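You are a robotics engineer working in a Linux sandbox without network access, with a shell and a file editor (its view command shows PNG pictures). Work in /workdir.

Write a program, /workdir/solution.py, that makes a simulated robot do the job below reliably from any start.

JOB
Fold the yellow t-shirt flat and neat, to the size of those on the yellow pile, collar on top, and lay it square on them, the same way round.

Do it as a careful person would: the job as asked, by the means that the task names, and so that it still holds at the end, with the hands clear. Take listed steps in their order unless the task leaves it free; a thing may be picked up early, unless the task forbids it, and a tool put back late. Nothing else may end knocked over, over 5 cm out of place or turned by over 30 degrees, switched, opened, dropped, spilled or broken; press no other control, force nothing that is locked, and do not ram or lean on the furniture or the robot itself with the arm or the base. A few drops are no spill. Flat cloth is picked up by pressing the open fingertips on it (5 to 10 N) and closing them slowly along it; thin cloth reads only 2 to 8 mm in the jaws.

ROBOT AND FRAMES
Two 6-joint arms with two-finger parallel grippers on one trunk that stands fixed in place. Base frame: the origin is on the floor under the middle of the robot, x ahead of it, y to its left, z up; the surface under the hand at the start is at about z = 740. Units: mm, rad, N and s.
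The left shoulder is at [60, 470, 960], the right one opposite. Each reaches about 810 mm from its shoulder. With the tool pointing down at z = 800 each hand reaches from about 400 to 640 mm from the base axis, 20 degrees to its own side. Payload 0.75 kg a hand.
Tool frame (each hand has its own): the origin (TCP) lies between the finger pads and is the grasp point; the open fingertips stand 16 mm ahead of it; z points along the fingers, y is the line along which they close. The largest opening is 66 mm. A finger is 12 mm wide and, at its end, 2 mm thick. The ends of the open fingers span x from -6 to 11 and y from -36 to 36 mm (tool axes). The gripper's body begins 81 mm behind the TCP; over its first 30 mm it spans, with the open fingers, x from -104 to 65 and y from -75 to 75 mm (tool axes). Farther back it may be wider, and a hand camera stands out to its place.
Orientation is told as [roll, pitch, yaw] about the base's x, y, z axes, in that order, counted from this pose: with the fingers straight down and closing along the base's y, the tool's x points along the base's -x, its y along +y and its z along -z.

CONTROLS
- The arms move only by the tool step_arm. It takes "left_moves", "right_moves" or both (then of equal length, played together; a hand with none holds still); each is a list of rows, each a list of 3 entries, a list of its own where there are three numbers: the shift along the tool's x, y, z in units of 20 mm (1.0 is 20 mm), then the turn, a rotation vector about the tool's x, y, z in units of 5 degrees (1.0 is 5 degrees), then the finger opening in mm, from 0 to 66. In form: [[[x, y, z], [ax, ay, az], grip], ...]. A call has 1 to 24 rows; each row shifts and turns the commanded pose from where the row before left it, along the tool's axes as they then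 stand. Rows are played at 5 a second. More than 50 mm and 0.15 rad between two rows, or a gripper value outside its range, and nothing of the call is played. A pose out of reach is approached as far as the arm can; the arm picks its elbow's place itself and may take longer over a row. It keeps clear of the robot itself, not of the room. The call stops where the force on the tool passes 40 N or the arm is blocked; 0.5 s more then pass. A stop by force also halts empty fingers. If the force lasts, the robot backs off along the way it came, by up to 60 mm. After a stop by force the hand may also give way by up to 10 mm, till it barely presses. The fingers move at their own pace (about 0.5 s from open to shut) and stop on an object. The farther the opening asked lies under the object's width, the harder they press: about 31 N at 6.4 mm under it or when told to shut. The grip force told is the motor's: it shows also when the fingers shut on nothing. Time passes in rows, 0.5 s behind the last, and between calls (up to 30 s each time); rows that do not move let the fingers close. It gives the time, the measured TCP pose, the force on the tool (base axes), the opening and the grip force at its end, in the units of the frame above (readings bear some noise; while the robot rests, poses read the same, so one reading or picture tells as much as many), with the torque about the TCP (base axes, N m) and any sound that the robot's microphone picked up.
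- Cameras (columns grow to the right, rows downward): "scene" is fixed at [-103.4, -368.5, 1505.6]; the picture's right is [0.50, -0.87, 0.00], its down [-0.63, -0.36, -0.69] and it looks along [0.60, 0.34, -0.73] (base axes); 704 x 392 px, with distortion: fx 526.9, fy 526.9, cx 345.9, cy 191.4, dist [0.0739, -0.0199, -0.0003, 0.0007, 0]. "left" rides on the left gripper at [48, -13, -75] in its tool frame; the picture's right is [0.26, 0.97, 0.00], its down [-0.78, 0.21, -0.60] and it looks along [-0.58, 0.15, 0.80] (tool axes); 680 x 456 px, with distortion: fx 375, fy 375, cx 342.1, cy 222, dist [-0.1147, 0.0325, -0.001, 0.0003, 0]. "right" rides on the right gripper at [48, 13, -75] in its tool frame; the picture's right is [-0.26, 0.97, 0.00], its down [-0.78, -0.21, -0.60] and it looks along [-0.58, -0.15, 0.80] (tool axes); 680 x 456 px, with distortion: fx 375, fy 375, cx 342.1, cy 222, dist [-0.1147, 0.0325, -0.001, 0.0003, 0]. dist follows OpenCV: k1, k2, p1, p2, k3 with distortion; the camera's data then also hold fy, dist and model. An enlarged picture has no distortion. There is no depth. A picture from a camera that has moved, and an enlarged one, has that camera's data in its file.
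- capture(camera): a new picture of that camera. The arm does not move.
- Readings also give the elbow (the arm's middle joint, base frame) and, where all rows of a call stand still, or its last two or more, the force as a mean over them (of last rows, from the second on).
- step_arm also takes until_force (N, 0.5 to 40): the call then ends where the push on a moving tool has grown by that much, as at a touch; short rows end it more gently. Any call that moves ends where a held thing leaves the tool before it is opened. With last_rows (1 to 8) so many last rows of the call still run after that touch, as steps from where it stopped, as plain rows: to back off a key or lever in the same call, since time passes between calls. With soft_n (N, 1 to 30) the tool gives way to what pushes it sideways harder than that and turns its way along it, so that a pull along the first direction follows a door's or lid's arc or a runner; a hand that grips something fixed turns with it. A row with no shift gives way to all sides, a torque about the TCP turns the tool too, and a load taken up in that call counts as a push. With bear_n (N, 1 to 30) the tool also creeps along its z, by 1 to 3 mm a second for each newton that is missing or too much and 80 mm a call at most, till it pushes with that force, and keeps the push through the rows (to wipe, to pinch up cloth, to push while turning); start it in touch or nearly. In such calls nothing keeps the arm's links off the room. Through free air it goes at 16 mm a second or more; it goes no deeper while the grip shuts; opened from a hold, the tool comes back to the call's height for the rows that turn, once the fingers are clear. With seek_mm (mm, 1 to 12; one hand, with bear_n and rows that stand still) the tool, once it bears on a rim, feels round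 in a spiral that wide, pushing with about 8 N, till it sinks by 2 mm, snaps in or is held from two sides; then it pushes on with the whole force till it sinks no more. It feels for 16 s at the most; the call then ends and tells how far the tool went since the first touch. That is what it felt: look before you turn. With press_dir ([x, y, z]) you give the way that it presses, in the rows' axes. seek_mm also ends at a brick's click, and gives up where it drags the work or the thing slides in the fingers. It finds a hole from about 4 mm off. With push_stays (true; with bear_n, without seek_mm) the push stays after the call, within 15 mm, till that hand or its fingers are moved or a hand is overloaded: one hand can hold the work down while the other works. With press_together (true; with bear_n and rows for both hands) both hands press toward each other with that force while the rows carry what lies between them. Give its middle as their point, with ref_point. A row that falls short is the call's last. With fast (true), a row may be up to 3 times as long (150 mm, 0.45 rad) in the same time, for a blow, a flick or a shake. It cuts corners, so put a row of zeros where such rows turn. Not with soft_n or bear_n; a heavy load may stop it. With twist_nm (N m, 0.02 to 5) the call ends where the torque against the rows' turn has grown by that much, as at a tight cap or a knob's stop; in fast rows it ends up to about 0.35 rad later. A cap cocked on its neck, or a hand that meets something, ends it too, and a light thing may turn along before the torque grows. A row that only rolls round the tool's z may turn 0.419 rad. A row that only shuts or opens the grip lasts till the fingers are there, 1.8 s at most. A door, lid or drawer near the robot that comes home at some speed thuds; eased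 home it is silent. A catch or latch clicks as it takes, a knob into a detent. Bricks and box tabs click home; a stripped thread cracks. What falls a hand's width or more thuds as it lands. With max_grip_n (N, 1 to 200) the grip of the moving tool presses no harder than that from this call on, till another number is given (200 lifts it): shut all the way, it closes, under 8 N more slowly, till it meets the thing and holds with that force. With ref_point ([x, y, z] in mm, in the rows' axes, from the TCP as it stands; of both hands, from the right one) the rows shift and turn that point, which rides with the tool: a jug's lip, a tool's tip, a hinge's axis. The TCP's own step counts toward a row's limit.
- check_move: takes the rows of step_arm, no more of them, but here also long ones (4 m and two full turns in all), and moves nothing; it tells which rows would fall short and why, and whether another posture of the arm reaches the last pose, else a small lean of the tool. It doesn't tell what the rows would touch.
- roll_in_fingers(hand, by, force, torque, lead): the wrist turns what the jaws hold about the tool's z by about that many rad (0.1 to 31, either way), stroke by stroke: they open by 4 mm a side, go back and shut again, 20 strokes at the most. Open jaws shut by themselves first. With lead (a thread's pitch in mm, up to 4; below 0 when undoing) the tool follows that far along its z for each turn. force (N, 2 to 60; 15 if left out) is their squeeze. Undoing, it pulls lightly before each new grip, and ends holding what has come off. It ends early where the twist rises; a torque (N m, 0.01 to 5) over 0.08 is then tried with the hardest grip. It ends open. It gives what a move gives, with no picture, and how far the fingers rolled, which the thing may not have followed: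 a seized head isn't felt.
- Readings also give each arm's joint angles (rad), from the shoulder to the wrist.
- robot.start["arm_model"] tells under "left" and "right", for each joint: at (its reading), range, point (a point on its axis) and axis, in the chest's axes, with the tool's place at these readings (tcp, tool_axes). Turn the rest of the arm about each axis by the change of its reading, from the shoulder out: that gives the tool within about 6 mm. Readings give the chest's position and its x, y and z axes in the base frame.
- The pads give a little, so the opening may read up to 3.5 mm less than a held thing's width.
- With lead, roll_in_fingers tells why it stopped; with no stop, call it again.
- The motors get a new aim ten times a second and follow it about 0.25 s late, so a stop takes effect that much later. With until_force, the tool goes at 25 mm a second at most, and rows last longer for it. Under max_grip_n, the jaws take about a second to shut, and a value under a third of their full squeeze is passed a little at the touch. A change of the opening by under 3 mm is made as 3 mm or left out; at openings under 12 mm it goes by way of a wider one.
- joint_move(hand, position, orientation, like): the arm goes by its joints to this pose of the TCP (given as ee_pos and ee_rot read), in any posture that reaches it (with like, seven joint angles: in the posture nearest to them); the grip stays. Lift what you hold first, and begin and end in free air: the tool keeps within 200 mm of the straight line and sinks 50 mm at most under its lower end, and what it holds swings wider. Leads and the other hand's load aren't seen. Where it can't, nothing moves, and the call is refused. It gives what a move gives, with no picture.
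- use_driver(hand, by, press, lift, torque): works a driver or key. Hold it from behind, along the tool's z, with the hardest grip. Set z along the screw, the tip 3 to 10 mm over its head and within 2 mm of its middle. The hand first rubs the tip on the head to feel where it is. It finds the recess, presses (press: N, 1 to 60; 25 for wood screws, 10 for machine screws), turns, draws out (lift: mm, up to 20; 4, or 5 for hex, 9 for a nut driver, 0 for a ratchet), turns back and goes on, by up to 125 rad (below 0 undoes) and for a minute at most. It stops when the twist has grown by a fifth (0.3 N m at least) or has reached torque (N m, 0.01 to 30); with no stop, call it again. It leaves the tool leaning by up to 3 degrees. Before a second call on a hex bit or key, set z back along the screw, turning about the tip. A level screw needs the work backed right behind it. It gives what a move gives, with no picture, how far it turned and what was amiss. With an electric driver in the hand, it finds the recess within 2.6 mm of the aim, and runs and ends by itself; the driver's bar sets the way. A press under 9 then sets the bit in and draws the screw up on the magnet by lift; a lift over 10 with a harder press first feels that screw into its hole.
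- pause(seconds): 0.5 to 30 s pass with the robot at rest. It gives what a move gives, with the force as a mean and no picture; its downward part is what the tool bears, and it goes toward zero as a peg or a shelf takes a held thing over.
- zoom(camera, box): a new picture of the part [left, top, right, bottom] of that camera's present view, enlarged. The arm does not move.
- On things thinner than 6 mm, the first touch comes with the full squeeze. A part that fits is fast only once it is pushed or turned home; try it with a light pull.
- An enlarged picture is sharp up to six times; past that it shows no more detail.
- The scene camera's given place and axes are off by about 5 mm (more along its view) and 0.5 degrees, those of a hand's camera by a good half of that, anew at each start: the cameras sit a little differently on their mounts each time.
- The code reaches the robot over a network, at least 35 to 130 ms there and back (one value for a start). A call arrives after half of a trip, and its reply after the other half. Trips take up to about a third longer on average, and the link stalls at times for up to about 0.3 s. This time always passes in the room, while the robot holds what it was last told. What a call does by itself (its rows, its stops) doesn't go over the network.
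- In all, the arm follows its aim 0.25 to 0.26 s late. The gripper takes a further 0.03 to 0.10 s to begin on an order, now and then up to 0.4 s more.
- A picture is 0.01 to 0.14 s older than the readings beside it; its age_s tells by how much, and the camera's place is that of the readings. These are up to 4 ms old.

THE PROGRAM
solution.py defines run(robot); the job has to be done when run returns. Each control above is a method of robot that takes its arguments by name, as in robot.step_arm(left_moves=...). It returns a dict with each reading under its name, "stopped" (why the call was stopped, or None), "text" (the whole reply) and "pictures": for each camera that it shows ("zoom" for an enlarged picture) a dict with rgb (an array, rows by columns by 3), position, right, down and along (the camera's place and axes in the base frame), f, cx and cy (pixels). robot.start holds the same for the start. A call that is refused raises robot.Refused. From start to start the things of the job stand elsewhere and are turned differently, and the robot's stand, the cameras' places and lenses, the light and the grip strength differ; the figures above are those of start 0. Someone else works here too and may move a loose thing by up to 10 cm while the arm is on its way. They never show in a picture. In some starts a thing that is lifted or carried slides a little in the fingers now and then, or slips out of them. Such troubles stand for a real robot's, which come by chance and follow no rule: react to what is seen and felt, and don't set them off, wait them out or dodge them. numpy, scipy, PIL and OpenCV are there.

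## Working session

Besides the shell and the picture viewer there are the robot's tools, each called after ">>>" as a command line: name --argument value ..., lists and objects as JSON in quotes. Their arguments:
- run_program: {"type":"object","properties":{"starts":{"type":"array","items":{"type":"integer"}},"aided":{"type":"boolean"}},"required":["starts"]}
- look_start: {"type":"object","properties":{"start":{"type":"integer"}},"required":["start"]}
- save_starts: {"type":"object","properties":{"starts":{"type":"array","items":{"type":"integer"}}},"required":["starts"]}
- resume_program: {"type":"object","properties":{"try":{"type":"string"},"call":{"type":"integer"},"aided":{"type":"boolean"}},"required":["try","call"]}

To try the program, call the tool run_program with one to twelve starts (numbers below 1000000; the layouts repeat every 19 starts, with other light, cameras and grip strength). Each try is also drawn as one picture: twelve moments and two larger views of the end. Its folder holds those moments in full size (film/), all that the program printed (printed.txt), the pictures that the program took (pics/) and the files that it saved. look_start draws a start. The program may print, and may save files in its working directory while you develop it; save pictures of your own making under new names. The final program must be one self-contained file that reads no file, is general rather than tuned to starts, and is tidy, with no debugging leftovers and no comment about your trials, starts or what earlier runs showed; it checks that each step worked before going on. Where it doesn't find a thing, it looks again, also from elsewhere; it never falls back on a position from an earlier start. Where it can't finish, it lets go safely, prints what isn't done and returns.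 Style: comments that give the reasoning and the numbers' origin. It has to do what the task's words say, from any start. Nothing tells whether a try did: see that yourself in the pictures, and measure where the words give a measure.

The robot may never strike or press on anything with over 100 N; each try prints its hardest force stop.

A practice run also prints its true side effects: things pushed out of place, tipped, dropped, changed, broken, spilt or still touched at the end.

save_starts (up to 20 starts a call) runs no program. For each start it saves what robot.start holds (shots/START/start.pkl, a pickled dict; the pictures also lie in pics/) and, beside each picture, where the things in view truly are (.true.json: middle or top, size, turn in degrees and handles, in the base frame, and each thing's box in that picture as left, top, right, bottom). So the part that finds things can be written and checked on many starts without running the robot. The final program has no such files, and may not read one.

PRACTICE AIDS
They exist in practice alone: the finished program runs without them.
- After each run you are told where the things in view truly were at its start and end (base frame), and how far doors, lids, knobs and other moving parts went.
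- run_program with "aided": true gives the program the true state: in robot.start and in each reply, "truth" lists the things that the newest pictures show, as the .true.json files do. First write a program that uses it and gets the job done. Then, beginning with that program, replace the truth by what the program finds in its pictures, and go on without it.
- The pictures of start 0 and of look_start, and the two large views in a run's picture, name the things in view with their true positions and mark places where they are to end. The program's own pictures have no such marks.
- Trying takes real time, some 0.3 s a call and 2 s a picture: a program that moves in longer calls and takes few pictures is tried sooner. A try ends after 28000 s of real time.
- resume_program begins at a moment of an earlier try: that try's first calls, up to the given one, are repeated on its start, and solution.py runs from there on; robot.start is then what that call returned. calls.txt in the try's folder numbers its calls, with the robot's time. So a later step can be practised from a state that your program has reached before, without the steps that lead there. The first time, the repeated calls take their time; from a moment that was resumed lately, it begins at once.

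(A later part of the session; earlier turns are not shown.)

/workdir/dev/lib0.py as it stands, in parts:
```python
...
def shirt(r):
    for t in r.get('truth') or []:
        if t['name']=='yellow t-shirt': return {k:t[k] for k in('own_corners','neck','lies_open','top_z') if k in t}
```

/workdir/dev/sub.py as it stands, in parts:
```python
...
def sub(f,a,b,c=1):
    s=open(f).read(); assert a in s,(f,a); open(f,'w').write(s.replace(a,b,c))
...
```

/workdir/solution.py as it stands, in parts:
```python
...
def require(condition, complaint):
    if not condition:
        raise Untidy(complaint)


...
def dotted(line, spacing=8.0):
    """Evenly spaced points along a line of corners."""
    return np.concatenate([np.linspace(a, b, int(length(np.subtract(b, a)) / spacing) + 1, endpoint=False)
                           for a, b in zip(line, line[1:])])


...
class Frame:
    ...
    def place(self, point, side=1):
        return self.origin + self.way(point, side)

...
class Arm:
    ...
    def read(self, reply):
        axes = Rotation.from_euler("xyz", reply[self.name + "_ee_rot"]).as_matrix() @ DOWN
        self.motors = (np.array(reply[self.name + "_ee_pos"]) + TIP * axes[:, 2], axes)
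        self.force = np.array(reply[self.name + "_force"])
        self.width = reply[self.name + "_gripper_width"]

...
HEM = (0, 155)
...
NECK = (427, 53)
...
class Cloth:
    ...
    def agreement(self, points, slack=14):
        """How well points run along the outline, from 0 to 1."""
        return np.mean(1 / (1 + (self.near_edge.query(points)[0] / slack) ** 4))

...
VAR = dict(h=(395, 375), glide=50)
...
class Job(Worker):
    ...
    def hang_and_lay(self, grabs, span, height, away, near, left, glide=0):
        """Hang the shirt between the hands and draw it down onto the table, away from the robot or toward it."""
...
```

```bash
cd /workdir && wc -l src/*.py && cat src/f_job.py
```

```text
  488 src/a_motion.py
  180 src/b_camera.py
   86 src/c_top.py
  143 src/d_shirt.py
  212 src/e_work.py
  530 src/f_job.py
   12 src/g_run.py
 1651 total


# ----------------------------------------------------------------- the job

VAR = dict(h=(395, 375), glide=50)
FAR = 605.0   # the farthest x at which both hands can lay cloth down


def tip_grab(cloth, tip, depth=14):
    inward = cloth.inward(tip)
    return Grab(tip + depth * inward, across(inward))


def towing(start, goal, hitch):
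    """The frames that a packet passes from start to goal, towed by its point `hitch`.

    Sliding on its whole underside, it trails like a cart whose axle lies
    behind its middle by (radius of gyration) squared over the hitch's distance.
    """
    axle = -hitch * (start.size @ start.size / 12) / (hitch @ hitch)
    first, last = start.place(axle), goal.place(axle)
    handle = unit(hitch) * length(last - first) / 3
    controls = np.array([first, first + start.way(handle), last - goal.way(handle), last])
    curve, shares = BPoly(controls[:, None], [0, 1]), np.linspace(0, 1, 13)
    ups = direction(heading(curve(shares, 1)) - heading(hitch))
    return [Frame(point - Frame(point, up).way(axle), up, start.size) for point, up in zip(curve(shares), ups)]


def hitches(size):
    """Points by a packet's right edge where a pinch takes all layers, each with its way outward.

    The surer one is in the corner of the fold; the other keeps well behind where the hem ends.
    """
    rims = [(-size / 2, unit([-1, -1])), (size / 2 * (1, -1) - (55, 0), unit([0, -1]))]
    return [(rim - 17 * outward, outward) for rim, outward in rims]


def check_rectangle(cloth, box, size, name, slack=0):
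    """The task's measures, less a little for the cameras: size within 25 mm, nothing sticking out by 15."""
    up, left = box.axes
    bulges = []
    for outward, along, (depth, breadth) in ((left, up, box.size[::-1]), (-left, up, box.size[::-1]),
                                             (-up, left, box.size)):
        rims = [cloth.rim(box.origin + share * breadth * along, outward) for share in np.linspace(-0.35, 0.35, 9)]
        bulges.append(depth / 2 - np.median((rims - box.origin) @ outward))
    log("  RECT", name, box.origin, np.degrees(heading(box.up)).round(), box.size, "bulges", np.array(bulges),
        "fill", round(cloth.area / np.prod(box.size), 2), "lump", round(cloth.lump, 1),
        "print", box.local(cloth.red.mean(0)) - (box.size[0] / 2, 0) if len(cloth.red) else "")
    require(np.all(np.abs(box.size - size) < 22 + slack), f"{name} is not of the right size")
    require(max(bulges) < 14 + slack, f"something sticks out of {name}")


class Job(Worker):
    """The steps of the job. Each one first checks that the shirt lies as it needs it."""

    def __init__(self, robot):
        super().__init__(robot)
        # Four views of the table's middle, so that the fingers hide nothing.
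        self.table_stops = [{arm: (x, y * arm.side - 30, 520) for arm in self.arms}
                            for x, y in ((500, 125), (400, 190))]
        self.more_stops = [{self.left: (330, 60, 560), self.right: (520, -400, 520)}]
        self.steps = [self.spread, self.fold_first_side, self.fold_second_side, self.turn_strip,
                      self.fold_in_half, self.slide_to_runway, self.tow_onto_pile, self.tidy_up]
        self.blind_moves = self.side_moves = 0
        self.mishaps = 0   # interrupted moves in a row

    def work(self, due=1, moves=100):
        """Look, and take the step that is due or else the last one before it that fits."""
        tried = []
        for _ in range(moves):
            try:
                shirt = self.see_shirt()
            except Interrupted as trouble:
                print(f"Looking again: {trouble}.")
                self.withdraw()
                shirt = self.see_shirt()
            # Aim well within the task's 25 mm, but do not pull the shirt about for the last few.
            if self.lies_on_pile(shirt, (0.52, 0.56, 0.62, 0.7, 0.8, 0.92)[tried[-5:].count(self.tidy_up)]):
                return
            for step in self.steps[due::-1]:
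                try:
                    require(step == self.spread or tried[-6:] != [step] * 6, "six tries of this step were in vain")
                    step(shirt)
                    self.mishaps = 0
                except (Untidy, Unreachable) as trouble:
                    log("  NOT", step.__name__, trouble)
                    if self.steps.index(step) == due > 1 and not self.mishaps:
                        print(f"Going back: {trouble}.")
                    continue
                except Interrupted as trouble:
                    print(f"Looking again: {trouble}.")
                    self.mishaps += 1
                break
            log("  DID", step.__name__)
            tried.append(step)
            due = self.steps.index(step) + 1
        raise GiveUp("the shirt does not lie neatly folded on the pile")

    # Looking

    def yellow_things(self, top, least_area=8000):
        return pieces(top.cloth & (MAP[..., 1] < self.room.left + 15), least_area)

    def prepare(self):
        """Calibrate the arms on the shirt's weave, then find the table's edges and the pile."""
        views = []
        for stops in (self.table_stops, self.more_stops):
            views += self.views_from(stops)
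            centres = [places(mask).mean(0) for view in views
                       for mask in self.yellow_things(TopView([view], 30), 5000)]
            # Both hands' cameras must get near it, so it has to lie between the arms.
            centres = [centre for centre in centres if abs(centre[1]) < 270]
            if centres and self.calibrate(above(np.median(centres, axis=0), 22), views) > 0.6:
                break
        else:
            raise GiveUp("the shirt was not seen well enough to calibrate the arms; it is not folded")
        room = self.room
        for x in (440, 330, 550):
            views += self.views_from([{self.right: (x, y, 500)} for y in (-330, -450)])
            top = TopView(views)
            room.near, room.far, room.left, room.right = top.table_edges()
            things = [Cloth(mask, top.red, top.relief(mask)) for mask in self.yellow_things(top)]
            if len(things) >= 2:
                break
        else:
            raise GiveUp("the shirt and the yellow pile were not both found; the shirt is not folded")
        # The pile is the one that fills its rectangle and shows the whole print.
        pile = max(things, key=lambda thing: thing.area / np.prod(thing.box(AHEAD[:2]).size) + 0.2 * thing.print_share)
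        room.pile, room.pile_height = pile.box(AHEAD[:2]), np.median(pile.heights)
        self.see_pile()

    def shirt_mask(self, top):
        """The cloth that holds the shirt, if any, and whether the pile is a part of it."""
        footprint = self.room.pile.outside(MAP[..., :2]) < 0
        things = [(mask, np.mean(mask[footprint]) > 0.1) for mask in self.yellow_things(top)]
        return min(things, key=lambda thing: thing[1], default=(None, False))

    def see_shirt(self):
        for stops in (self.table_stops, self.more_stops + self.table_stops):
            top = self.look(stops)
            self.scene = self.scene_colours()
            mask, joined = self.shirt_mask(top)
            points = self.room.pile.corners() if mask is None else places(mask)
            x, y = points.mean(0)
            if joined or x > 540 or y < -200:   # at the rim of those views
                if length(points - (x, y)).max() < 260:   # the close views hold all of it
                    top = self.look_closely((x, y), self.room.pile_height + 15 if joined else 10)
                else:
                    top = TopView(top.views + self.look_closely((x, y), 3).views)
                    self.top = top
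                mask, joined = self.shirt_mask(top)
            if mask is not None:
                heights = top.relief(mask)
                for part in self.without_pile(mask, heights) if joined else [mask]:
                    return Cloth(part, top.red, heights)
        raise GiveUp("the shirt is no longer to be seen; it is not folded and on the pile")

    def without_pile(self, mask, heights):
        """Where it touches the pile, the shirt is what rises over the pile's top or lies beyond it."""
        mask = mask & ((heights > self.room.pile_height + 10) | (self.room.pile.outside(MAP[..., :2]) > 12))
        return pieces(cv2.morphologyEx(np.uint8(ndimage.binary_fill_holes(mask)), cv2.MORPH_OPEN, disc(8)), 12000)

    def see_pile(self):
        """Measure the pile's top shirt. Its print lies toward the end without the collar."""
        room = self.room
        footprint = room.pile.outside(MAP[..., :2]) < 0
        for aside in ((0, 0), (-50, 50), (-50, -50)):
            top = self.look_closely(room.pile.origin + aside, room.pile_height - 5)
            mask = max(self.yellow_things(top), key=lambda mask: mask[footprint].sum(), default=footprint)
            heights = top.relief(mask)
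            level = cv2.morphologyEx(np.uint8(mask & (heights > 0.65 * room.pile_height)), cv2.MORPH_OPEN, disc(10))
            for part in pieces(ndimage.binary_fill_holes(level), 20000):
                shirt = Cloth(part, top.red, heights)
                frame = shirt.box(AHEAD[:2])
                long_way = frame.axes[np.argmax(frame.size)]
                if shirt.print_share > 0.3:
                    room.pile = shirt.box(long_way * np.sign(long_way @ (frame.origin - shirt.red.mean(0))))
                    room.pile.size += 7   # its rounded edges reach a little beyond the level top
                    room.pile_height = np.median(shirt.heights)
                    return
        raise Interrupted("the pile's top was not made out")

    # Spreading

    def spread(self, shirt):
        """Hang the shirt by ever better points until it lies flat, face up, collar to the left.

        Hung by any tip, a true corner sinks lowest. Hung by both of these,
        one half falls open and shows a sleeve and the hem corner below it.
        Hung by those two, the whole shirt opens.
        """
        flanks = self.open_flanks(shirt)
        for sleeve, hem, side in flanks * (self.side_moves < 3 and self.mishaps < 2):
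            if unit(sleeve - hem)[1] > -0.3:   # or else the arms would cross
                with suppress(Unreachable):
                    return self.hang_by_side(shirt, sleeve, hem, side)
        drawn_out = self.blind_moves in (1, 2) and np.ptp(shirt.edge, axis=0).sum() > 480
        if drawn_out and not flanks and self.mishaps < 2:
            with suppress(Unreachable):
                return self.hang_by_ends(shirt, again=self.blind_moves == 2)
        # Drawn by the collar, it comes to lie collar to the left. Where that is not known, take
        # the tips that stick out most, best on the far side, where there is room.
        collars = [pinned([NECK], (SLEEVE, HEM), (sleeve, hem), side)[0] for sleeve, hem, side in flanks]
        tips = sorted(shirt.edge, key=lambda tip: -length(tip - shirt.centre) - 0.3 * tip[0])[::25]
        tips = [shirt.corner(spot, unit(spot - shirt.centre)) for spot in collars[:1]] + tips
        return self.drag_out(shirt, np.roll(tips, -(self.mishaps // 3), axis=0))

    @staticmethod
    def side_corners(shirt, shape, side):
        return (shirt.corner(shape.place(SLEEVE, side), shape.way((0.4, 1), side)),
                shirt.corner(shape.place(HEM, side), shape.way((-1, 1), side)))

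    def open_flanks(self, shirt):
        """The sides that the outline shows, then those whose corners lie near their places in the flat shape."""
        if shirt.area < 0.5 * FLAT_AREA:
            return []
        shape, flanks = shirt.flat_shape, shirt.flanks()
        if shirt.agreement(shape.place(dotted(SHAPE))) > 0.3:
            for side in (1, -1):
                sleeve, hem = self.side_corners(shirt, shape, side)
                misses = length(np.array([sleeve, hem]) - shape.place([SLEEVE, HEM], side))
                if np.all(misses < (80, 45)) and 295 < length(sleeve - hem) < 375:
                    flanks.append((sleeve, hem, side))
        return flanks

    def drag_out(self, shirt, tips):
        """Hang the shirt by one tip and draw it out across the table, tip to the left."""
        near = max(300, self.room.near + 50)

        def option(tip, share):
            grab = tip_grab(shirt, tip)
            twist = share * wrap(np.radians(130) - heading(grab.spot - shirt.centre))
            return [grab], [Station([(*grab.spot, 300)]), Station([(600, -210, 470)], twist / 2),
                            Station([(near / 2 + 290, -40, 210)], twist), Station([(near, 110, 12)], twist)]

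        self.blind_moves = self.side_moves = 0
        self.move_cloth(option(tip, share) for tip in tips for share in (1, 0.5, 0))
        self.blind_moves = 1

    def hang_by_ends(self, shirt, again):
        """Hang it by its two ends or, if that has not opened it, by one and what then hung lowest."""
        edge = shirt.edge[::2]
        ends = edge[list(np.unravel_index(length(edge[:, None] - edge).argmax(), (len(edge),) * 2))]
        right, left = sorted(ends, key=lambda end: end @ (-0.3, 1))
        if again:
            right = edge[np.argmax(np.abs((edge - left) @ across(unit(right - left))) + 0.3 * length(edge - left))]
        grabs = [tip_grab(shirt, left), tip_grab(shirt, right)]
        # Ends that lie far apart are taut already, and the tufts in the jaws take up cloth.
        span = 0.86 * length(grabs[0].spot - grabs[1].spot) + 42
        near, left = max(295, self.room.near + 40), self.room.left - max(60, 245 - span / 2)
        near_gap, far_gap = self.room.pile.outside(np.array([(near, left - span), (FAR, left - span)]))
        self.hang_and_lay(grabs, span, 390 if again else 340, far_gap > min(near_gap, 25), near, left)
        self.blind_moves += 1

    def hang_by_side(self, shirt, sleeve, hem, side):
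        """Laid back the way it came up, the shirt keeps its face; laid the other way, it turns over."""
        grabs = [tip_grab(shirt, sleeve), tip_grab(shirt, hem)]
        # The way between the two pinches round the armpit is 345 mm; drawn quite taut, the cloth pleats.
        self.hang_and_lay(grabs, 335, np.array(VAR["h"]), away=(side < 0) == (shirt.print_share > 0.15),
                          near=max(250, self.room.near + 15), left=self.room.left - 68, glide=VAR["glide"])
        self.blind_moves, self.side_moves = 0, self.side_moves + 1

    def hang_and_lay(self, grabs, span, height, away, near, left, glide=0):
        """Hang the shirt between the hands and draw it down onto the table, away from the robot or toward it."""
        twist = wrap(np.pi / 2 - heading(grabs[0].spot - grabs[1].spot))
        sense = 1 if away else -1

        def way(spare):
            first, last = (near + 0.6 * spare, FAR - spare)[::sense]
< truncated lines 279-302 >
... """Lift the far fold line and lay the shirt back face down, with that side folded on top."""
        shape = shirt.flat_shape
        require(shirt.print_share > 0.6 and shirt.area > 0.8 * FLAT_AREA and shape.up[1] > 0.7,
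                "the shirt does not lie open, face up and with its collar to the left")
        for line in ([(0, 50), HEM, (100, 155)], [(412, 0), NECK, (398, 100)]):
            # Small tucks fall out as it hangs, so the check eases with each try to shake them out.
            require(shirt.agreement(shape.place(dotted(line), -1), 18 + 4 * self.side_moves) > 0.65,
                    "the far hem corner or shoulder is out of place")
        out = shape.way((0, -1))
        shoulder, hem = self.widths / 2 + ROLL + (8, 0)   # the pinch leaves a small pleat in the shoulder
        neck = shirt.corner(shape.place(NECK, -1), shape.up, 25)
        corner = self.side_corners(shirt, shape, -1)[1]
        if length(corner - shape.place(HEM, -1)) > 22:   # it is tucked under
            corner = shape.place(HEM, -1)
        spots = [shirt.rim(neck + (shoulder - NECK[1]) * out, shape.up, 18),
                 shirt.rim(corner + (hem - HEM[1]) * out, -shape.up, 14)]
        self.blind_moves = self.side_moves = 0
        # The hem's pinch is the wider one, so that it takes the back layer along with the front.
        grabs = [Grab(spot, out, opening) for spot, opening in zip(spots, (38, 52))]
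        self.hang_and_lay(grabs, span=385, height=335,
                          away=False, near=max(265, self.room.near + 22), left=min(165, self.room.left - 55))

    def fold_second_side(self, shirt):
        """Carry the far sleeve and hem corner over to their mirror places."""
        rows = np.linspace(*np.percentile(shirt.points[:, 1], [8, 88]), 15)
        crease = np.array([shirt.rim(np.array([400, y]), -AHEAD[:2]) for y in rows])
        up = unit([np.polyfit(crease[:, 1], crease[:, 0], 1)[0], 1])
        out = -across(up)
        shape = Frame(shirt.rim(crease.mean(0) + self.widths.mean() / 2 * out, -up), up)
        sleeve = shirt.corner(shape.place(SLEEVE, -1), shape.way((0.2, -1)), 60)
        hem = self.side_corners(shirt, shape, -1)[1]
        misses = length(np.array([sleeve, hem]) - shape.place([SLEEVE, HEM], -1))
        log("  first side lump", shirt.lump, np.ptp(crease @ out), misses, shape.local(np.array([sleeve, hem])).ravel())
        require(shirt.print_share < 0.15 and np.ptp(crease @ out) < 18 and np.all(misses < (40, 30)),
                "the first side's fold is not straight and flat")
        grabs = [Grab(tip_grab(shirt, sleeve, 18).spot, out), Grab(hem + 14 * up - 13 * out, out)]
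        # This fold rolls back by 6 mm. If the first has left the collar off the middle, follow it a little.
        neck = shirt.corner(shape.place(NECK, -1), up)
        widths = self.widths - 6 + (np.clip(0.35 * (neck - shape.place(NECK, -1)) @ out, -6, 6), 0)
        flaps = [(grab.spot - crease.mean(0)) @ out - width for grab, width in zip(grabs, widths)]

        def at(share, rise, **more):   # the tuft in the jaws takes up 15 mm of each flap
            return Station([(*(grab.spot - share * (2 * flap - 2 * ROLL - 15) * out - 4 * up), 14 + rise * flap)
                            for grab, flap in zip(grabs, flaps)], step=25, **more)

        way = [at(0.2, 0.4), at(0.5, 0.55), at(0.8, 0.35), at(1, 0, lean=0.8 * out, care=1)]
        self.move_cloth([(grabs, way)], comb=-40 * out)

    def neat_strip(self, shirt):
        strip = shirt.box(unit([-1, 1]))
        strip = shirt.box(strip.axes[np.argmax(strip.size)] * np.sign(strip.axes[np.argmax(strip.size)] @ (-1, 1)))
        require(shirt.print_share < 0.15, "the strip does not lie face down")
        check_rectangle(shirt, strip, (NECK[0] + 8, self.widths[0]), "the strip", slack=6)
        return strip

    def turn_strip(self, shirt):
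        """Turn the collar toward the robot, so that each hand meets a shoulder from its own side."""
        strip = self.neat_strip(shirt)
        goal = np.array([max(255, self.room.near + 5) + strip.size[0] / 2, 0])
        twists = np.linspace(0, angle_from(strip.up, -AHEAD[:2]), 7)
        frames = [Frame(origin, direction(heading(strip.up) + twist))
                  for origin, twist in zip(np.linspace(strip.origin, goal, 7), twists)]

        def option(points):
            return ([Grab(strip.place(point), strip.axes[1], 64, PRESSED / 2) for point in points],
                    [Station([(*frame.place(point), PRESSED / 2) for point in points], twist, care=2, pressing=True)
                     for frame, twist in zip(frames[1:], twists[1:])])

        self.slide_cloth(option([(135, 0), (-back, 0)]) for back in (110, 90, 70))

    def fold_in_half(self, shirt):
        """Roll the shoulders over to the hem, which brings the front and the collar on top.

        The hands stay low, so that the sleeves never hang and slump. They keep the
        shoulders taut and roll with them, or the collar would stay curled back.
        """
        strip = self.neat_strip(shirt)
        up, left = strip.axes
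        require(up[0] < -0.95, "the strip's collar is not toward the robot")
        sides = (-left, left)
        edges = [shirt.rim(strip.place((strip.size[0] / 2 - 45, 0)), side, 14) for side in sides]
        grabs = [Grab(shirt.rim(edge, up, 11), unit(up + 1.3 * side), 36, 3) for edge, side in zip(edges, sides)]

        def at(ahead, aside, height, wring, step):
            twist = aside / 200
            middle = (grabs[0].spot + grabs[1].spot) / 2
            ends = np.array([(*(grab.spot - middle + 4 * side), 0) for grab, side in zip(grabs, sides)])
            tips = ends @ about(UP, twist).T + (*(middle + ahead * up + aside * sides[0]), 0)
            tips[:, 2] = height
            return Station(tips, twist, care=0.3, step=step, wring=2.5 * wring, cant=0.85)

        def way(short):
            # The fold moves half as far as the hands, and its roll adds 13 mm to the packet.
            # Of the hands' way, 86 mm are saved by the tufts, the roll and the hem's creeping nearer.
            end = 86 + short - 2 * (self.room.pile.size[0] - 13)
            return [at(-0.16 * end, 0, 80, 0.15, 25), at(0.3 * end, -30, 85, 0.45, 30), at(0.8 * end, -55, 70, 0.85, 30),
                    at(0.97 * end, 24, 42, 1, 20), at(end, 8, 32, 1, 20)]

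        self.move_cloth((grabs, way(short)) for short in (0, 15))

    # Stacking

    def rough_packet(self, shirt):
        """The folded shirt's rectangle. Its collar points ahead at first and is then turned as the pile lies."""
        require(shirt.print_share > 0.6, "the packet does not lie face up")
        packet = shirt.box(AHEAD[:2] + self.room.pile.up)
        require(np.all(np.abs(packet.size - self.room.pile.size) < 45), "the packet has lost its shape")
        return packet

    def neat_packet(self, shirt):
        packet = self.rough_packet(shirt)
        check_rectangle(shirt, packet, self.room.pile.size, "the packet")
        collar = packet.local(shirt.red.mean(0)) + (NECK[0] - PRINT[0], 0)
        require(np.all(np.abs(collar - (packet.size[0] / 2, 0)) < 32), "the collar is not in the middle of its end")
        require(shirt.lump < 25, "the packet is not smooth")
        return packet

    def lies_apart(self, shirt):
        return self.room.pile.outside(shirt.edge).min() > 0

    def has_room(self, packet, gap):
        """On the table, clear of the walls and by that gap of the pile."""
        room, corners = self.room, packet.corners()
        return (np.all((corners > (room.near - 20, room.right + 20)) & (corners < (room.far - 20, room.left)))
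                and room.pile.outside(dotted(corners[[0, 1, 2, 3, 0]])).min() > gap)

    def runways(self, size):
        """Places from which a hitch leads the packet onto the pile, the straightest first."""
        pile = self.room.pile
        (corner, _), (side, _) = hitches(size)
        courses = [(bend, corner, bend) for bend in range(0, 46, 5)]
        courses += [(bend + 15, side, -bend) for bend in range(0, 46, 5)]
        for _, hitch, bend in sorted(courses, key=lambda course: course[0]):
            up = direction(heading(pile.up) + np.radians(bend))
            bearing = direction(heading(pile.way(-hitch)) + 0.65 * np.radians(bend))
            packets = (Frame(pile.origin + distance * bearing, up, size) for distance in range(250, 400, 10))
            packet = next((packet for packet in packets if self.has_room(packet, 35)), None)
            if packet and length(packet.origin - self.right.shoulder[:2]) < 690:   # the reach for pressing
                yield packet

    def slide_to_runway(self, shirt):
        packet = self.neat_packet(shirt)
        require(self.lies_apart(shirt), "the packet has stopped on the pile's edge")
        self.see_pile()

        def options():
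            for goal in self.runways(packet.size):
                stops = [(packet.origin + goal.origin) / 2, *grid((400, -200), (660, 20), 30, 0)[..., :2].reshape(-1, 2)]
                stops.sort(key=lambda stop: length(stop - packet.origin) ** 2 + length(stop - goal.origin) ** 2)
                for stop in stops:   # round the pile by way of a stop, turning all along
                    track = np.r_[dotted([packet.origin, stop, goal.origin], 45), [goal.origin]]
                    twists = np.linspace(0, angle_from(packet.up, goal.up), len(track))
                    frames = [Frame(spot, up, packet.size) for spot, up in zip(track, direction(heading(packet.up) + twists))]
                    if all(self.has_room(frame, 15) for frame in frames[1:]):
                        for back in (0, 25, 45):   # pressed nearer to its fold, it can be pushed farther
                            yield ([Grab(packet.place((-back, 0)), packet.axes[1], 64, PRESSED)],
                                   [Station([(*frame.place((-back, 0)), PRESSED)], angle, care=2, pressing=True)
                                    for frame, angle in zip(frames[1:], twists[1:])])
                        break

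        self.slide_cloth(options())

    def tow_onto_pile(self, shirt):
        """Only the right arm reaches the pile, and a packet that hung from one hand would fall open."""
        if self.lies_apart(shirt):
            packet = self.neat_packet(shirt)
            self.see_pile()
        else:   # it has slipped from the fingers on the way up
            packet = self.rough_packet(shirt)
        pile = self.room.pile
        course = pile.origin - packet.origin
        hitch, outward = max(hitches(packet.size), key=lambda hitch: unit(packet.way(hitch[0])) @ course)
        require(50 < length(course) < 430 and all(abs(angle_from(frame.way(hitch), course)) < 0.6
                                                  for frame in (packet, pile)), "the packet does not point at the pile")
        outward = packet.way(outward)
        spot = shirt.rim(packet.place(hitch), outward, 19 + 4 * min(self.mishaps, 2))
        hitch = packet.local(spot - 10 * outward)   # the pinch gathers up this much of it
        # Stretched by the pull and lagging in the bend, it would end 7 mm too far back and 2 degrees askew.
        frames = towing(packet, Frame(pile.place((7, 0)), pile.way(direction(-0.035))), hitch)[1:]
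        spots = np.array([frame.place(hitch) for frame in frames])
        # The hitch rides high over the pile, so that the edges beside it clear the pile's.
        heights = np.minimum(self.room.ground(spot, 0) + 20 + 1.5 * length(spots - spot),
                             self.room.pile_height + np.minimum(20 + 0.6 * length(spots - spots[-1]), 82))
        draw([spots], closed=False)
        way = [Station([(*place, height)], angle_from(packet.up, frame.up), step=22)
               for frame, place, height in zip(frames, spots, heights)]
        self.move_cloth([([Grab(spot, outward, 56 + 5 * min(self.mishaps, 2), PRESSED - 3, 4.5)], way)], exact=True)

    def faults(self, shirt, packet):
        """The faults of the packet on the pile, as shares of what is allowed, each with the move that mends it."""
        pile = self.room.pile
        # An upper half that overhangs looks like a ledge too, but then the print lies to the left.
        ledge = min(shirt.ledge(packet), -2 * packet.local(shirt.red.mean(0))[1])
        return {self.square_up: np.abs(pile.local(packet.corners()) - pile.local(pile.corners())).max() / 25,
                self.pat_down: shirt.lump / 20,
                self.stroke_back: ledge / 20}

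    def tidy_up(self, shirt):
        packet, pile = self.rough_packet(shirt), self.room.pile
        require(length(pile.origin - packet.origin) < 60 and abs(angle_from(packet.up, pile.up)) < 0.5,
                "the packet has not arrived on the pile")
        faults = self.faults(shirt, packet)
        max(faults, key=faults.get)(shirt, packet)

    def stroke(self, spot, line, shift, twist=0.0):
        """Press the packet on the pile with both fingertips along a line, and move them."""
        goal = Station([(*(spot + shift), self.room.ground(spot, 60) + PRESSED)], twist, care=2, pressing=True)
        self.slide_cloth([([Grab(spot, line, 50, PRESSED)], [goal])])

    def square_up(self, _, packet):
        """Draw the packet into line by its leading part; twisted about its middle, it would wrinkle."""
        pile = self.room.pile
        shift, twist = pile.origin - packet.origin, angle_from(packet.up, pile.up)
        # A pull turns it by (shift) x (lever) / (radius of gyration) squared.
        lever = np.clip(twist * (packet.size @ packet.size / 12) / max(length(shift), 1), -70, 70)
        spot = Frame(packet.origin, unit(shift)).place((np.sqrt(75 ** 2 - lever ** 2), -lever))
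        pull = pile.place(packet.local(spot)) - spot
        self.stroke(spot, across(spot - packet.origin), pull + GIVE * unit(pull), twist)

    def pat_down(self, shirt, packet):
        """A lump is a loose arch of cloth: press it and stroke it toward the side."""
        inner = packet.size / 2 - (45, 25)   # both fingertips stay on the packet
        point = np.clip(packet.local(shirt.peak), -inner, inner)
        self.stroke(packet.place(point), packet.up, packet.way((0, GIVE * np.sign(point[1]))))

    def stroke_back(self, shirt, packet):
        """Drawn to the right, the upper half has run ahead of the lower."""
        self.stroke(packet.place((40, 35)), packet.up, packet.way((0, min(0.7 * shirt.ledge(packet), 20))))

    def lies_on_pile(self, shirt, tolerance):
        if length(shirt.centre - self.room.pile.origin) > 50:
            return False
        try:
            packet = self.neat_packet(shirt)
        except Untidy:
            return False
        log("  STACK off", self.room.pile.local(packet.origin), np.degrees(angle_from(self.room.pile.up, packet.up)).round(1), "corners", (25*self.faults(shirt, packet)[self.square_up]).round(1), "ledge", shirt.ledge(packet))
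        return max(self.faults(shirt, packet).values()) < tolerance
```

```bash
cd /workdir && sed -n 262,310p src/f_job.py; cat dev/sub.py; cat src/d_shirt.py
```

```text
    def hang_and_lay(self, grabs, span, height, away, near, left, glide=0):
        """Hang the shirt between the hands and draw it down onto the table, away from the robot or toward it."""
        twist = wrap(np.pi / 2 - heading(grabs[0].spot - grabs[1].spot))
        sense = 1 if away else -1

        def way(spare):
            first, last = (near + 0.6 * spare, FAR - spare)[::sense]

            def at(x, heights, **more):
                return Station([(x, y - 0.6 * spare, z) for y, z in zip((left, left - span), heights * np.ones(2))],
                               twist, **more)

            return [Station([(*grab.spot, 100) for grab in grabs]), at(last - 50 * sense, height),
                    at(first, height, step=80), *[at(first + glide * sense, height - glide)] * (glide > 0),
                    at(first + (120 + 0.3 * glide) * sense, 110, step=70), at(last - 65 * sense, 40),
                    at(last, 10, lean=(-0.6 * sense, 0), care=0.8, step=30)]

        self.move_cloth((grabs, way(spare)) for spare in (0, 25, 50))

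    # Folding

    @property
    def widths(self):
        """The strip's width at the shoulders and at the hem.

        Soft folds spread by about 10 mm, and the hem half is to hide under the other.
        """
        return self.room.pile.size[1] - np.array([14, 17])

    def fold_first_side(self, shirt):
        """Lift the far fold line and lay the shirt back face down, with that side folded on top."""
        shape = shirt.flat_shape
        require(shirt.print_share > 0.6 and shirt.area > 0.8 * FLAT_AREA and shape.up[1] > 0.7,
                "the shirt does not lie open, face up and with its collar to the left")
        for line in ([(0, 50), HEM, (100, 155)], [(412, 0), NECK, (398, 100)]):
            # Small tucks fall out as it hangs, so the check eases with each try to shake them out.
            require(shirt.agreement(shape.place(dotted(line), -1), 18 + 4 * self.side_moves) > 0.65,
                    "the far hem corner or shoulder is out of place")
        out = shape.way((0, -1))
        shoulder, hem = self.widths / 2 + ROLL + (8, 0)   # the pinch leaves a small pleat in the shoulder
        neck = shirt.corner(shape.place(NECK, -1), shape.up, 25)
        corner = self.side_corners(shirt, shape, -1)[1]
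        if length(corner - shape.place(HEM, -1)) > 22:   # it is tucked under
            corner = shape.place(HEM, -1)
        spots = [shirt.rim(neck + (shoulder - NECK[1]) * out, shape.up, 18),
                 shirt.rim(corner + (hem - HEM[1]) * out, -shape.up, 14)]
        self.blind_moves = self.side_moves = 0
        # The hem's pinch is the wider one, so that it takes the back layer along with the front.
A='src/a_motion.py'; B='src/b_camera.py'; C='src/c_top.py'; D='src/d_shirt.py'; W='src/e_work.py'; F='src/f_job.py'
def sub(f,a,b,c=1):
    s=open(f).read(); assert a in s,(f,a); open(f,'w').write(s.replace(a,b,c))
def block(f,a,z,b):
    s=open(f).read(); i=s.index(a); j=s.index(z,i) if z else len(s); open(f,'w').write(s[:i]+b+s[j:])


# --------------------------------------------------------------- the shirt

# The shirt lying flat, measured in top views, in mm from the middle of its
# hem: (toward the collar, to one side).
HEM = (0, 155)
ARMPIT = (250, 153)
CUFF = (243, 188)
SLEEVE = (322, 238)
SHOULDER = (390, 122)
NECK = (427, 53)
PRINT = (283, 0)      # the middle of the red print on its front
PRINT_AREA = 3950.0
HALF_SHAPE = np.array([(0, 0), HEM, ARMPIT, CUFF, SLEEVE, SHOULDER, (412, 68), NECK, (413, 25), (412, 0)], float)
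SHAPE = np.concatenate([HALF_SHAPE, HALF_SHAPE[-2:0:-1] * (1, -1)])
FLAT_AREA = cv2.contourArea(np.float32(SHAPE))
ROLL = 3.0            # a fold is round: its edge lies this much short of its line
PRESSED = 9.0         # the folded shirt's thickness under a fingertip
GIVE = 7.0            # its layers roll on each other this far before it slides as a whole


def pinned(line, marks, spots, side):
    """A line of the flat shape's side, turned and stretched so that two of its marks lie on two spots."""
    line, (a, b) = (np.asarray(points) @ (1, 1j * side) for points in (line, marks))
    p, q = np.asarray(spots) @ (1, 1j)
    line = p + (line - a) * (q - p) / (b - a)
    return np.stack([line.real, line.imag], -1)


class Cloth:
    """A garment as it is seen from above."""

    def __init__(self, mask, red, heights):
        self.mask = mask
        self.points = places(mask)
        self.heights = heights[mask]
        # The print shows no weave, so heights on it are guesses.
        woven = mask & (cv2.dilate(np.uint8(red), disc(6)) == 0)
        self.lump = np.ptp(np.percentile(heights[woven], [50, 96])) if woven.any() else np.inf
        self.peak = self.points[ndimage.gaussian_filter(heights * woven, 8 / CELL)[mask].argmax()]
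        self.edge = outline(mask)
        self.near_edge = cKDTree(self.edge)
        self.centre = self.points.mean(0)
        self.area = len(self.points) * CELL ** 2
        self.red = places(red & mask)
        self.print_share = len(self.red) * CELL ** 2 / PRINT_AREA

    def tips(self):
        """The outline's corners: places with cloth on less than 40 % of their surroundings."""
        share = cv2.filter2D(np.float32(self.mask), -1, disc(24) / disc(24).sum())
        columns, rows = np.int32(to_cells(self.edge)).T
        share = ndimage.gaussian_filter1d(share[rows, columns], 1.5, mode="wrap")
        return self.edge[(share < 0.4) & (share == ndimage.minimum_filter1d(share, 25, mode="wrap"))]

    def inward(self, spot):
        return unit(self.points[length(self.points - spot) < 40].mean(0) - spot)

    def corner(self, spot, outward, within=45):
        """The outline's outermost point near a spot."""
        distances = length(self.edge - spot)
        near = self.edge[distances < max(within, distances.min() + 15)]
        return near[near @ outward > (near @ outward).max() - 2].mean(0)

    def rim(self, start, outward, inset=0.0):
        """Where the line from start leaves the cloth for good, less an inset."""
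        offsets = self.points - start
        on_line = np.abs(offsets @ across(outward)) < 5
        require(on_line.any(), "the shirt does not lie as expected")
        return start + ((offsets[on_line] @ outward).max() - inset) * outward

    def agreement(self, points, slack=14):
        """How well points run along the outline, from 0 to 1."""
        return np.mean(1 / (1 + (self.near_edge.query(points)[0] / slack) ** 4))

    def box(self, hint):
        """The rectangle round the cloth, with its up nearest to the hint.

        It is turned as most of the outline runs, so stray bits do not skew it.
        """
        angles = heading(hint) + np.radians(np.arange(-45, 45, 0.5))
        chords = heading(np.roll(self.edge, 25, axis=0) - self.edge)
        votes = np.exp(4 * np.cos(4 * (chords[:, None] - angles))).sum(0)
        frame = Frame(self.centre, direction(angles[votes.argmax()]))
        low, high = np.percentile(frame.local(self.edge), [0, 100], axis=0)
        return Frame(frame.place((low + high) / 2), frame.up, high - low)

    def ledge(self, packet):
        """How wide a packet's lower half lies bare along its left edge."""
        along, aside = packet.local(self.points).T
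        upper = self.heights > np.median(self.heights) - 6   # each half is about 12 mm thick
        rows = [abs(along - middle) < 5 for middle in range(-10, 71, 10)]
        return np.median([aside[row].max(initial=0) - aside[row & upper].max(initial=0) for row in rows])

    def flanks(self):
        """The sides that show in the outline, as (sleeve tip, hem corner, side), the clearest first.

        Sleeve and body are matched each by itself, as the sleeve swings about the armpit.
        """
        body, arm = dotted([ARMPIT, HEM, (0, 70)]), dotted([ARMPIT, CUFF, SLEEVE, (360, 173)], 5)

        def likeness(sleeve, armpit, hem, side):
            lines = (pinned(body, (ARMPIT, HEM), (armpit, hem), side),
                     pinned(arm, (ARMPIT, SLEEVE), (armpit, sleeve), side))
            fits = [np.mean(1 / (1 + (self.near_edge.query(line)[0] / 10) ** 2)) for line in lines]
            # Lying flat, the armpit is 248 mm from the hem corner and 110 mm from the tip, with a bend of 0.87 rad.
            strains = np.array([(length(armpit - hem) - 248) / 70, (length(armpit - sleeve) - 110) / 60,
                                (side * angle_from(armpit - hem, sleeve - armpit) - 0.87) / 1.5])
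            return np.prod(fits) * np.exp(-strains @ strains)

        found = []
        for (sleeve, hem), side in itertools.product(itertools.permutations(self.tips(), 2), (1, -1)):
            armpits = self.edge[(abs(length(self.edge - hem) - 245) < 35) & (abs(length(self.edge - sleeve) - 108) < 30)]
            if 280 < length(sleeve - hem) < 385 and len(armpits):
                found.append((max(likeness(sleeve, armpit, hem, side) for armpit in armpits[::3]), (sleeve, hem, side)))
        log("  flanks", sorted(round(float(f[0]), 2) for f in found)[::-1][:3])
        return [flank for score, flank in sorted(found, key=lambda match: -match[0]) if score > 0.37]

    @cached_property
    def flat_shape(self):
        """The frame in which the flat shape fits best, tried with each tip as a hem corner.

        Folds only take cloth inside the flat shape, so cloth beyond it counts against a fit.
        """
        dots, best = dotted(np.r_[SHAPE, SHAPE[:1]]), (-np.inf, Frame(self.centre, LEFT[:2]))
        for tip, side, swing in itertools.product(self.tips(), (1, -1), (-0.2, 0.0, 0.2)):
            frame = Frame(tip, direction(heading(self.inward(tip)) + side * np.pi / 4 + swing))
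            frame.origin = tip - frame.way(HEM, side)
            for reach in np.linspace(35, 12, 12):   # draw the shape toward the nearest outline points
                placed = frame.place(dots)
                distances, nearest = self.near_edge.query(placed)
                weights = 1 / (1 + (distances / reach) ** 4)
                pivot = np.average(placed, 0, weights)
                pulls, levers = self.edge[nearest] - placed, across(placed - pivot)
                twist = weights @ (pulls * levers).sum(1) / (weights @ length(levers) ** 2)
                frame = Frame(frame.origin + np.average(pulls, 0, weights) + twist * across(frame.origin - pivot),
                              direction(heading(frame.up) + twist))
            inside = cv2.fillPoly(np.zeros(self.mask.shape, np.uint8), [np.int32(to_cells(frame.place(SHAPE)))], 1)
            score = self.agreement(frame.place(dots)) - 2 * np.mean(inside[self.mask] == 0)
            if self.print_share > 0.5:
                score += 0.15 * np.exp(-(length(frame.place(PRINT) - self.red.mean(0)) / 50) ** 2)
            best = max(best, (score, frame), key=lambda fit: fit[0])
        return best[1]
```

```bash
cd /workdir && cat src/e_work.py src/g_run.py; cat dev/final.py
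```

```text
# ------------------------------------------------------------------ skills

@dataclass
class Grab:
    """Where a hand pinches the cloth, and the line along which it closes."""

    spot: np.ndarray
    closing: np.ndarray
    opening: float = 34.0
    thickness: float = 0.0   # of the cloth under the fingertips, where it has many layers
    bulk: float = 0.0        # what the jaws must read if they have them all

    @property
    def fingertips(self):
        return self.spot + np.outer((0.5, -0.5), self.opening * unit(self.closing))


class Worker:
    """What the robot can do: look, calibrate itself and move cloth."""

    def __init__(self, robot):
        self.robot = robot
        self.motion = Motion(robot)
        self.room = self.motion.room
        self.arms = self.left, self.right = self.motion.arms
        self.scene = None   # the fixed camera's colour masks at the last look

    def view(self, arm):
        return View(self.robot.capture(camera=arm.name)["pictures"][arm.name], arm)

    def views_from(self, stops, target=None):
        """Pictures of a target, or else straight down; each stop maps arms to their camera's (x, y, height)."""
        views = []
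        for stop in stops:
            poses = {arm: camera_pose(arm, above((x, y), height),
                                      above((x, y - 15 * arm.side) if target is None else target, 0),
                                      np.pi + 0.25 * arm.side) for arm, (x, y, height) in stop.items()}
            self.motion.swing({arm: poses.get(arm) or arm.rest for arm in self.arms}, dict.fromkeys(self.arms, OPEN))
            views += [self.view(arm) for arm in stop]
        for arm in self.arms:
            if arm.adrift:
                self.motion.anchor(arm)
        return views

    def withdraw(self):
        """Open both hands and take them clear of the work."""
        try:
            self.motion.swing({arm: arm.rest for arm in self.arms}, dict.fromkeys(self.arms, OPEN))
        except Interrupted as trouble:
            print(f"The hands have stopped on their way back: {trouble}.")

    def look(self, stops, target=None, height=3.0):
        return TopView(self.views_from(stops, target), height)

    def look_closely(self, spot, height):
        """A place in the right arm's half of the table, seen by its camera from four sides."""
        middle = np.clip(spot, (380, self.room.right + 210), (560, -150))
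        eyes = middle + [(70, 90), (70, -60), (-60, -60), (-60, 90)]
        # Aimed a little past it, so that no finger hides a corner.
        return self.look([{self.right: (x, y, 440)} for x, y in eyes], np.add(spot, (20, 45)), height)

    def scene_colours(self):
        """The fixed camera's colour masks, without the arms: in bright light they look like the table."""
        view = View(self.robot.capture(camera="scene")["pictures"]["scene"])
        balls = [arm.balls(arm.angles(arm.actual)) for arm in self.arms]
        balls += [np.linspace(arm.shoulder, lower[-1], 5) for arm, lower in zip(self.arms, balls)]
        return view.colours() & view.shows_past(np.concatenate(balls), 70)

    def check_unmoved(self):
        """In the fixed camera, cloth and bare table must not have changed places since the look."""
        (yellow, _, table), (yellow_now, _, table_now) = self.scene, self.scene_colours()
        changed = ndimage.binary_opening((yellow & table_now) | (table & yellow_now), np.ones((3, 3)))
        if changed.sum() > 100 + 0.02 * yellow.sum():
            raise Interrupted("something was moved since the last look")

    def calibrate(self, target, views):
        """Find how far the joints truly stand from their readings."""
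        views = list(views)
        for arm in self.arms:
            for pose in calibration_poses(arm, target):
                self.motion.swing({arm: pose, self.motion.other(arm): self.motion.other(arm).rest})
                views.append(self.view(arm))
        return fit_offsets(self.arms, views)

    def plan(self, options):
        """The grabs, stations and poses of the first option that the arms can do.

        An option is (grabs, way): two grabs are for the left and right hand, one for the right.
        """
        for grabs, way in options:
            tips = np.array([(*grab.spot, self.room.ground(grab.fingertips, 0).max() + grab.thickness) for grab in grabs])
            pinch = Station(tips, care=0.6, cant=way[0].cant, pressing=True)
            lift = [] if way[0].pressing else [Station(tips + 15 * UP, cant=pinch.cant)]
            stations = subdivide([pinch] + lift + way)
            for station in stations:
                if not station.pressing:   # the fingers pass over the pile, never through it
                    station.tips = np.array(station.tips, float)
                    station.tips[:, 2] = np.maximum(station.tips[:, 2], 1.3 * self.room.ground(station.tips[:, :2], 35))
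            arms = self.arms[-len(grabs):]
            try:
                return dict(zip(arms, grabs)), stations, self.motion.plan(arms, [g.closing for g in grabs], stations)[0]
            except Unreachable:
                continue
        raise Unreachable("the cloth is out of reach")

    def move_cloth(self, options, exact=False, comb=(0, 0)):
        """Pinch, carry along a way and let go at its end."""
        grabs, stations, poses = self.plan(options)
        motion, arms = self.motion, list(grabs)
        rows = [row for first, last, station in zip(poses[1:], poses[2:], stations[2:])
                for row in motion.line(first, last, 0, station.step, fast=station.step > 50)]
        self.approach(poses[0], grabs)
        try:
            self.press(poses[0])
            self.close_slowly(arms)
            motion.play(motion.line(poses[0], poses[1], 0, 8))
            self.check_hold(arms, "missed")
            if any(arm.width < grab.bulk for arm, grab in grabs.items()):
                raise Interrupted("the pinch has not taken all layers")
            self.carry(rows, fast=any(station.step > 50 for station in stations))
            self.check_hold(arms, "lost")
            if exact:
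                self.home_in(poses[-1])
        finally:
            self.let_go(arms, np.append(comb, 0))

    def slide_cloth(self, options):
        """Slide folded cloth under open fingertips.

        Its layers grip each other better than the table, so it moves as one piece.
        """
        grabs, _, poses = self.plan(options)
        motion = self.motion
        self.approach(poses[0], grabs)
        try:
            self.press(poses[0])
            depths = {arm: (arm.aim[0] - poses[0][arm][0]) * UP for arm in grabs}
            poses = [{arm: (tip + depths[arm], axes) for arm, (tip, axes) in pose.items()} for pose in poses]
            motion.play([row for first, last in zip(poses, poses[1:])
                         for row in motion.line(first, last, self.right.grip, 20)])
            self.home_in(poses[-1])
        finally:
            motion.retreat([{arm: ((arm.aim[0] + lift * UP, arm.aim[1]), arm.grip) for arm in grabs}
                            for lift in (10, 25, 50, 90)])

    def home_in(self, poses):
        """Make up for what friction has held back along the table, by 12 mm at a time."""
        for arm, (tip, _) in list(poses.items()) * 2:
            miss = np.clip(tip - arm.actual[0], -12, 12) * (1, 1, 0)
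            if length(miss) > 4:
                self.motion.play([{arm: ((arm.aim[0] + miss, arm.aim[1]), arm.grip)}])

    def carry(self, rows, fast):
        """If the cloth slips from one of two hands, the other still lays it down."""
        try:
            self.motion.play(rows, fast)
        except Interrupted:
            holding = [arm for arm in rows[0] if arm.holds]
            if not 0 < len(holding) < len(rows[0]):
                raise
            here = np.argmin([length(row[holding[0]][0][0] - holding[0].aim[0]) for row in rows])
            self.motion.play(rows[here + 1:])

    @staticmethod
    def check_hold(arms, verb):
        for arm in arms:
            if not arm.holds:
                raise Interrupted(f"the {arm.name} hand {verb} the cloth")

    def approach(self, poses, grabs):
        goals = {arm: (poses[arm][0] + 80 * UP, poses[arm][1]) if arm in poses else arm.rest for arm in self.arms}
        self.motion.swing(goals, {arm: grab.opening for arm, grab in grabs.items()})

    def press(self, poses):
        """Set the open fingertips on the cloth with the task's 5 to 10 N."""
        trim = dict.fromkeys(poses, 0)

        def lower(*heights):
            self.motion.play([{arm: ((tip + trim[arm] + height * UP, axes), arm.grip)
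                               for arm, (tip, axes) in poses.items()} for height in heights])

        lower(50, 25)
        self.check_unmoved()
        trim = {arm: arm.aim[0] - arm.actual[0] for arm in poses}   # what friction holds back
        friction = {arm: arm.force[2] for arm in poses}
        lower(12, 4, 0)
        for _ in range(6):
            # The arms give 1 to 4 N a millimetre, the more the nearer they work.
            forces = {arm: arm.force[2] - friction[arm] for arm in poses}
            steps = {arm: -2.2 if force < 5 else 1 for arm, force in forces.items() if not 5 <= force <= 11}
            if not steps:
                break
            trim.update({arm: trim[arm] + step * UP for arm, step in steps.items()})
            lower(0)

    def close_slowly(self, arms):
        """In six steps, nodding by a millimetre: a row that stood quite still would wait for the fingers."""
        steps = [(-(i % 2), 1 - i / 6) for i in range(1, 7)] + [(1, 0), (2, 0)]
        self.motion.play([{arm: ((arm.aim[0] + nod * UP, arm.aim[1]), share * arm.grip) for arm in arms}
                          for nod, share in steps])

    def let_go(self, arms, comb):
        """Open a little, comb the tuft flat along a vector, and draw the fingers out along themselves."""
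        def row(share, back, up, opening):
            return {arm: ((arm.aim[0] + share * comb - back * arm.aim[1][:, 2] + up * UP, arm.aim[1]), opening)
                    for arm in arms}

        rows = [row(0, 0, up, 22) for up in (1, 2, 3)]
        rows += [row(share, 0, 0, 22) for share in (0.3, 0.65, 1) if comb.any()]
        self.motion.retreat(rows + [row(1, 12, 10, 22), row(1, 25, 20, 30), row(1, 30, 55, 30), row(1, 35, 80, 30)])


def run(robot):
    job = Job(robot)
    try:
        job.prepare()
        job.work()
    except GiveUp as reason:
        print(f"Not done: {reason}.")
    except Interrupted as reason:
        print(f"Not done: the shirt is not known to lie folded on the pile, as {reason}.")
    job.withdraw()
import ast,glob,re
s=''.join(open(f).read() for f in sorted(glob.glob('/workdir/src/*.py'))); L=s.split('\n'); drop=set()
for n in ast.walk(ast.parse(s)):
    if isinstance(n,ast.Expr) and isinstance(n.value,ast.Call) and getattr(n.value.func,'id','') in('log','draw'): drop|=set(range(n.lineno-1,n.end_lineno))
s='\n'.join(l for i,l in enumerate(L) if i not in drop and l.strip()!='self.top = top')
ast.parse(s); open('/workdir/solution.py','w').write(s); print(len(s.split('\n')),'lines; longest',max(map(len,s.split('\n'))),'VAR',s.count('VAR'))
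```

```bash
cd /workdir && cat > /tmp/e.py <<'EOF'
exec(open('dev/sub.py').read())
sub(F,'VAR = dict(h=(395, 375), glide=50)\n','')
sub(F,'''        self.hang_and_lay(grabs, 335, np.array(VAR["h"]), away=(side < 0) == (shirt.print_share > 0.15),
                          near=max(250, self.room.near + 15), left=self.room.left - 68, glide=VAR["glide"])
''','''        # A corner that has landed tucked under is freed by another way down, so each try glides differently.
        self.hang_and_lay(grabs, 335, np.array([395, 375]), away=(side < 0) == (shirt.print_share > 0.15),
                          near=max(250, self.room.near + 15), left=self.room.left - 68,
                          glide=(35, 0, 60)[self.side_moves])
''')
sub(F,'''        for line in ([(0, 50), HEM, (100, 155)], [(412, 0), NECK, (398, 100)]):
            # Small tucks fall out as it hangs, so the check eases with each try to shake them out.
            require(shirt.agreement(shape.place(dotted(line), -1), 18 + 4 * self.side_moves) > 0.65,
                    "the far hem corner or shoulder is out of place")
''','''        # Small tucks fall out as it hangs, so the checks ease with each try to shake them out.
        require(shirt.near_edge.query(shape.place(HEM, -1))[0] < 25 + 2 * self.side_moves,
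                "the far hem corner is tucked under")
        require(shirt.agreement(shape.place(dotted([(412, 0), NECK, (398, 100)]), -1), 18 + 4 * self.side_moves) > 0.65,
                "the far shoulder is out of place")
''')
EOF
python3 /tmp/e.py && python3 dev/final.py && cp solution.py old/solution_055.py
```

```text
1644 lines; longest 126 VAR 0
```

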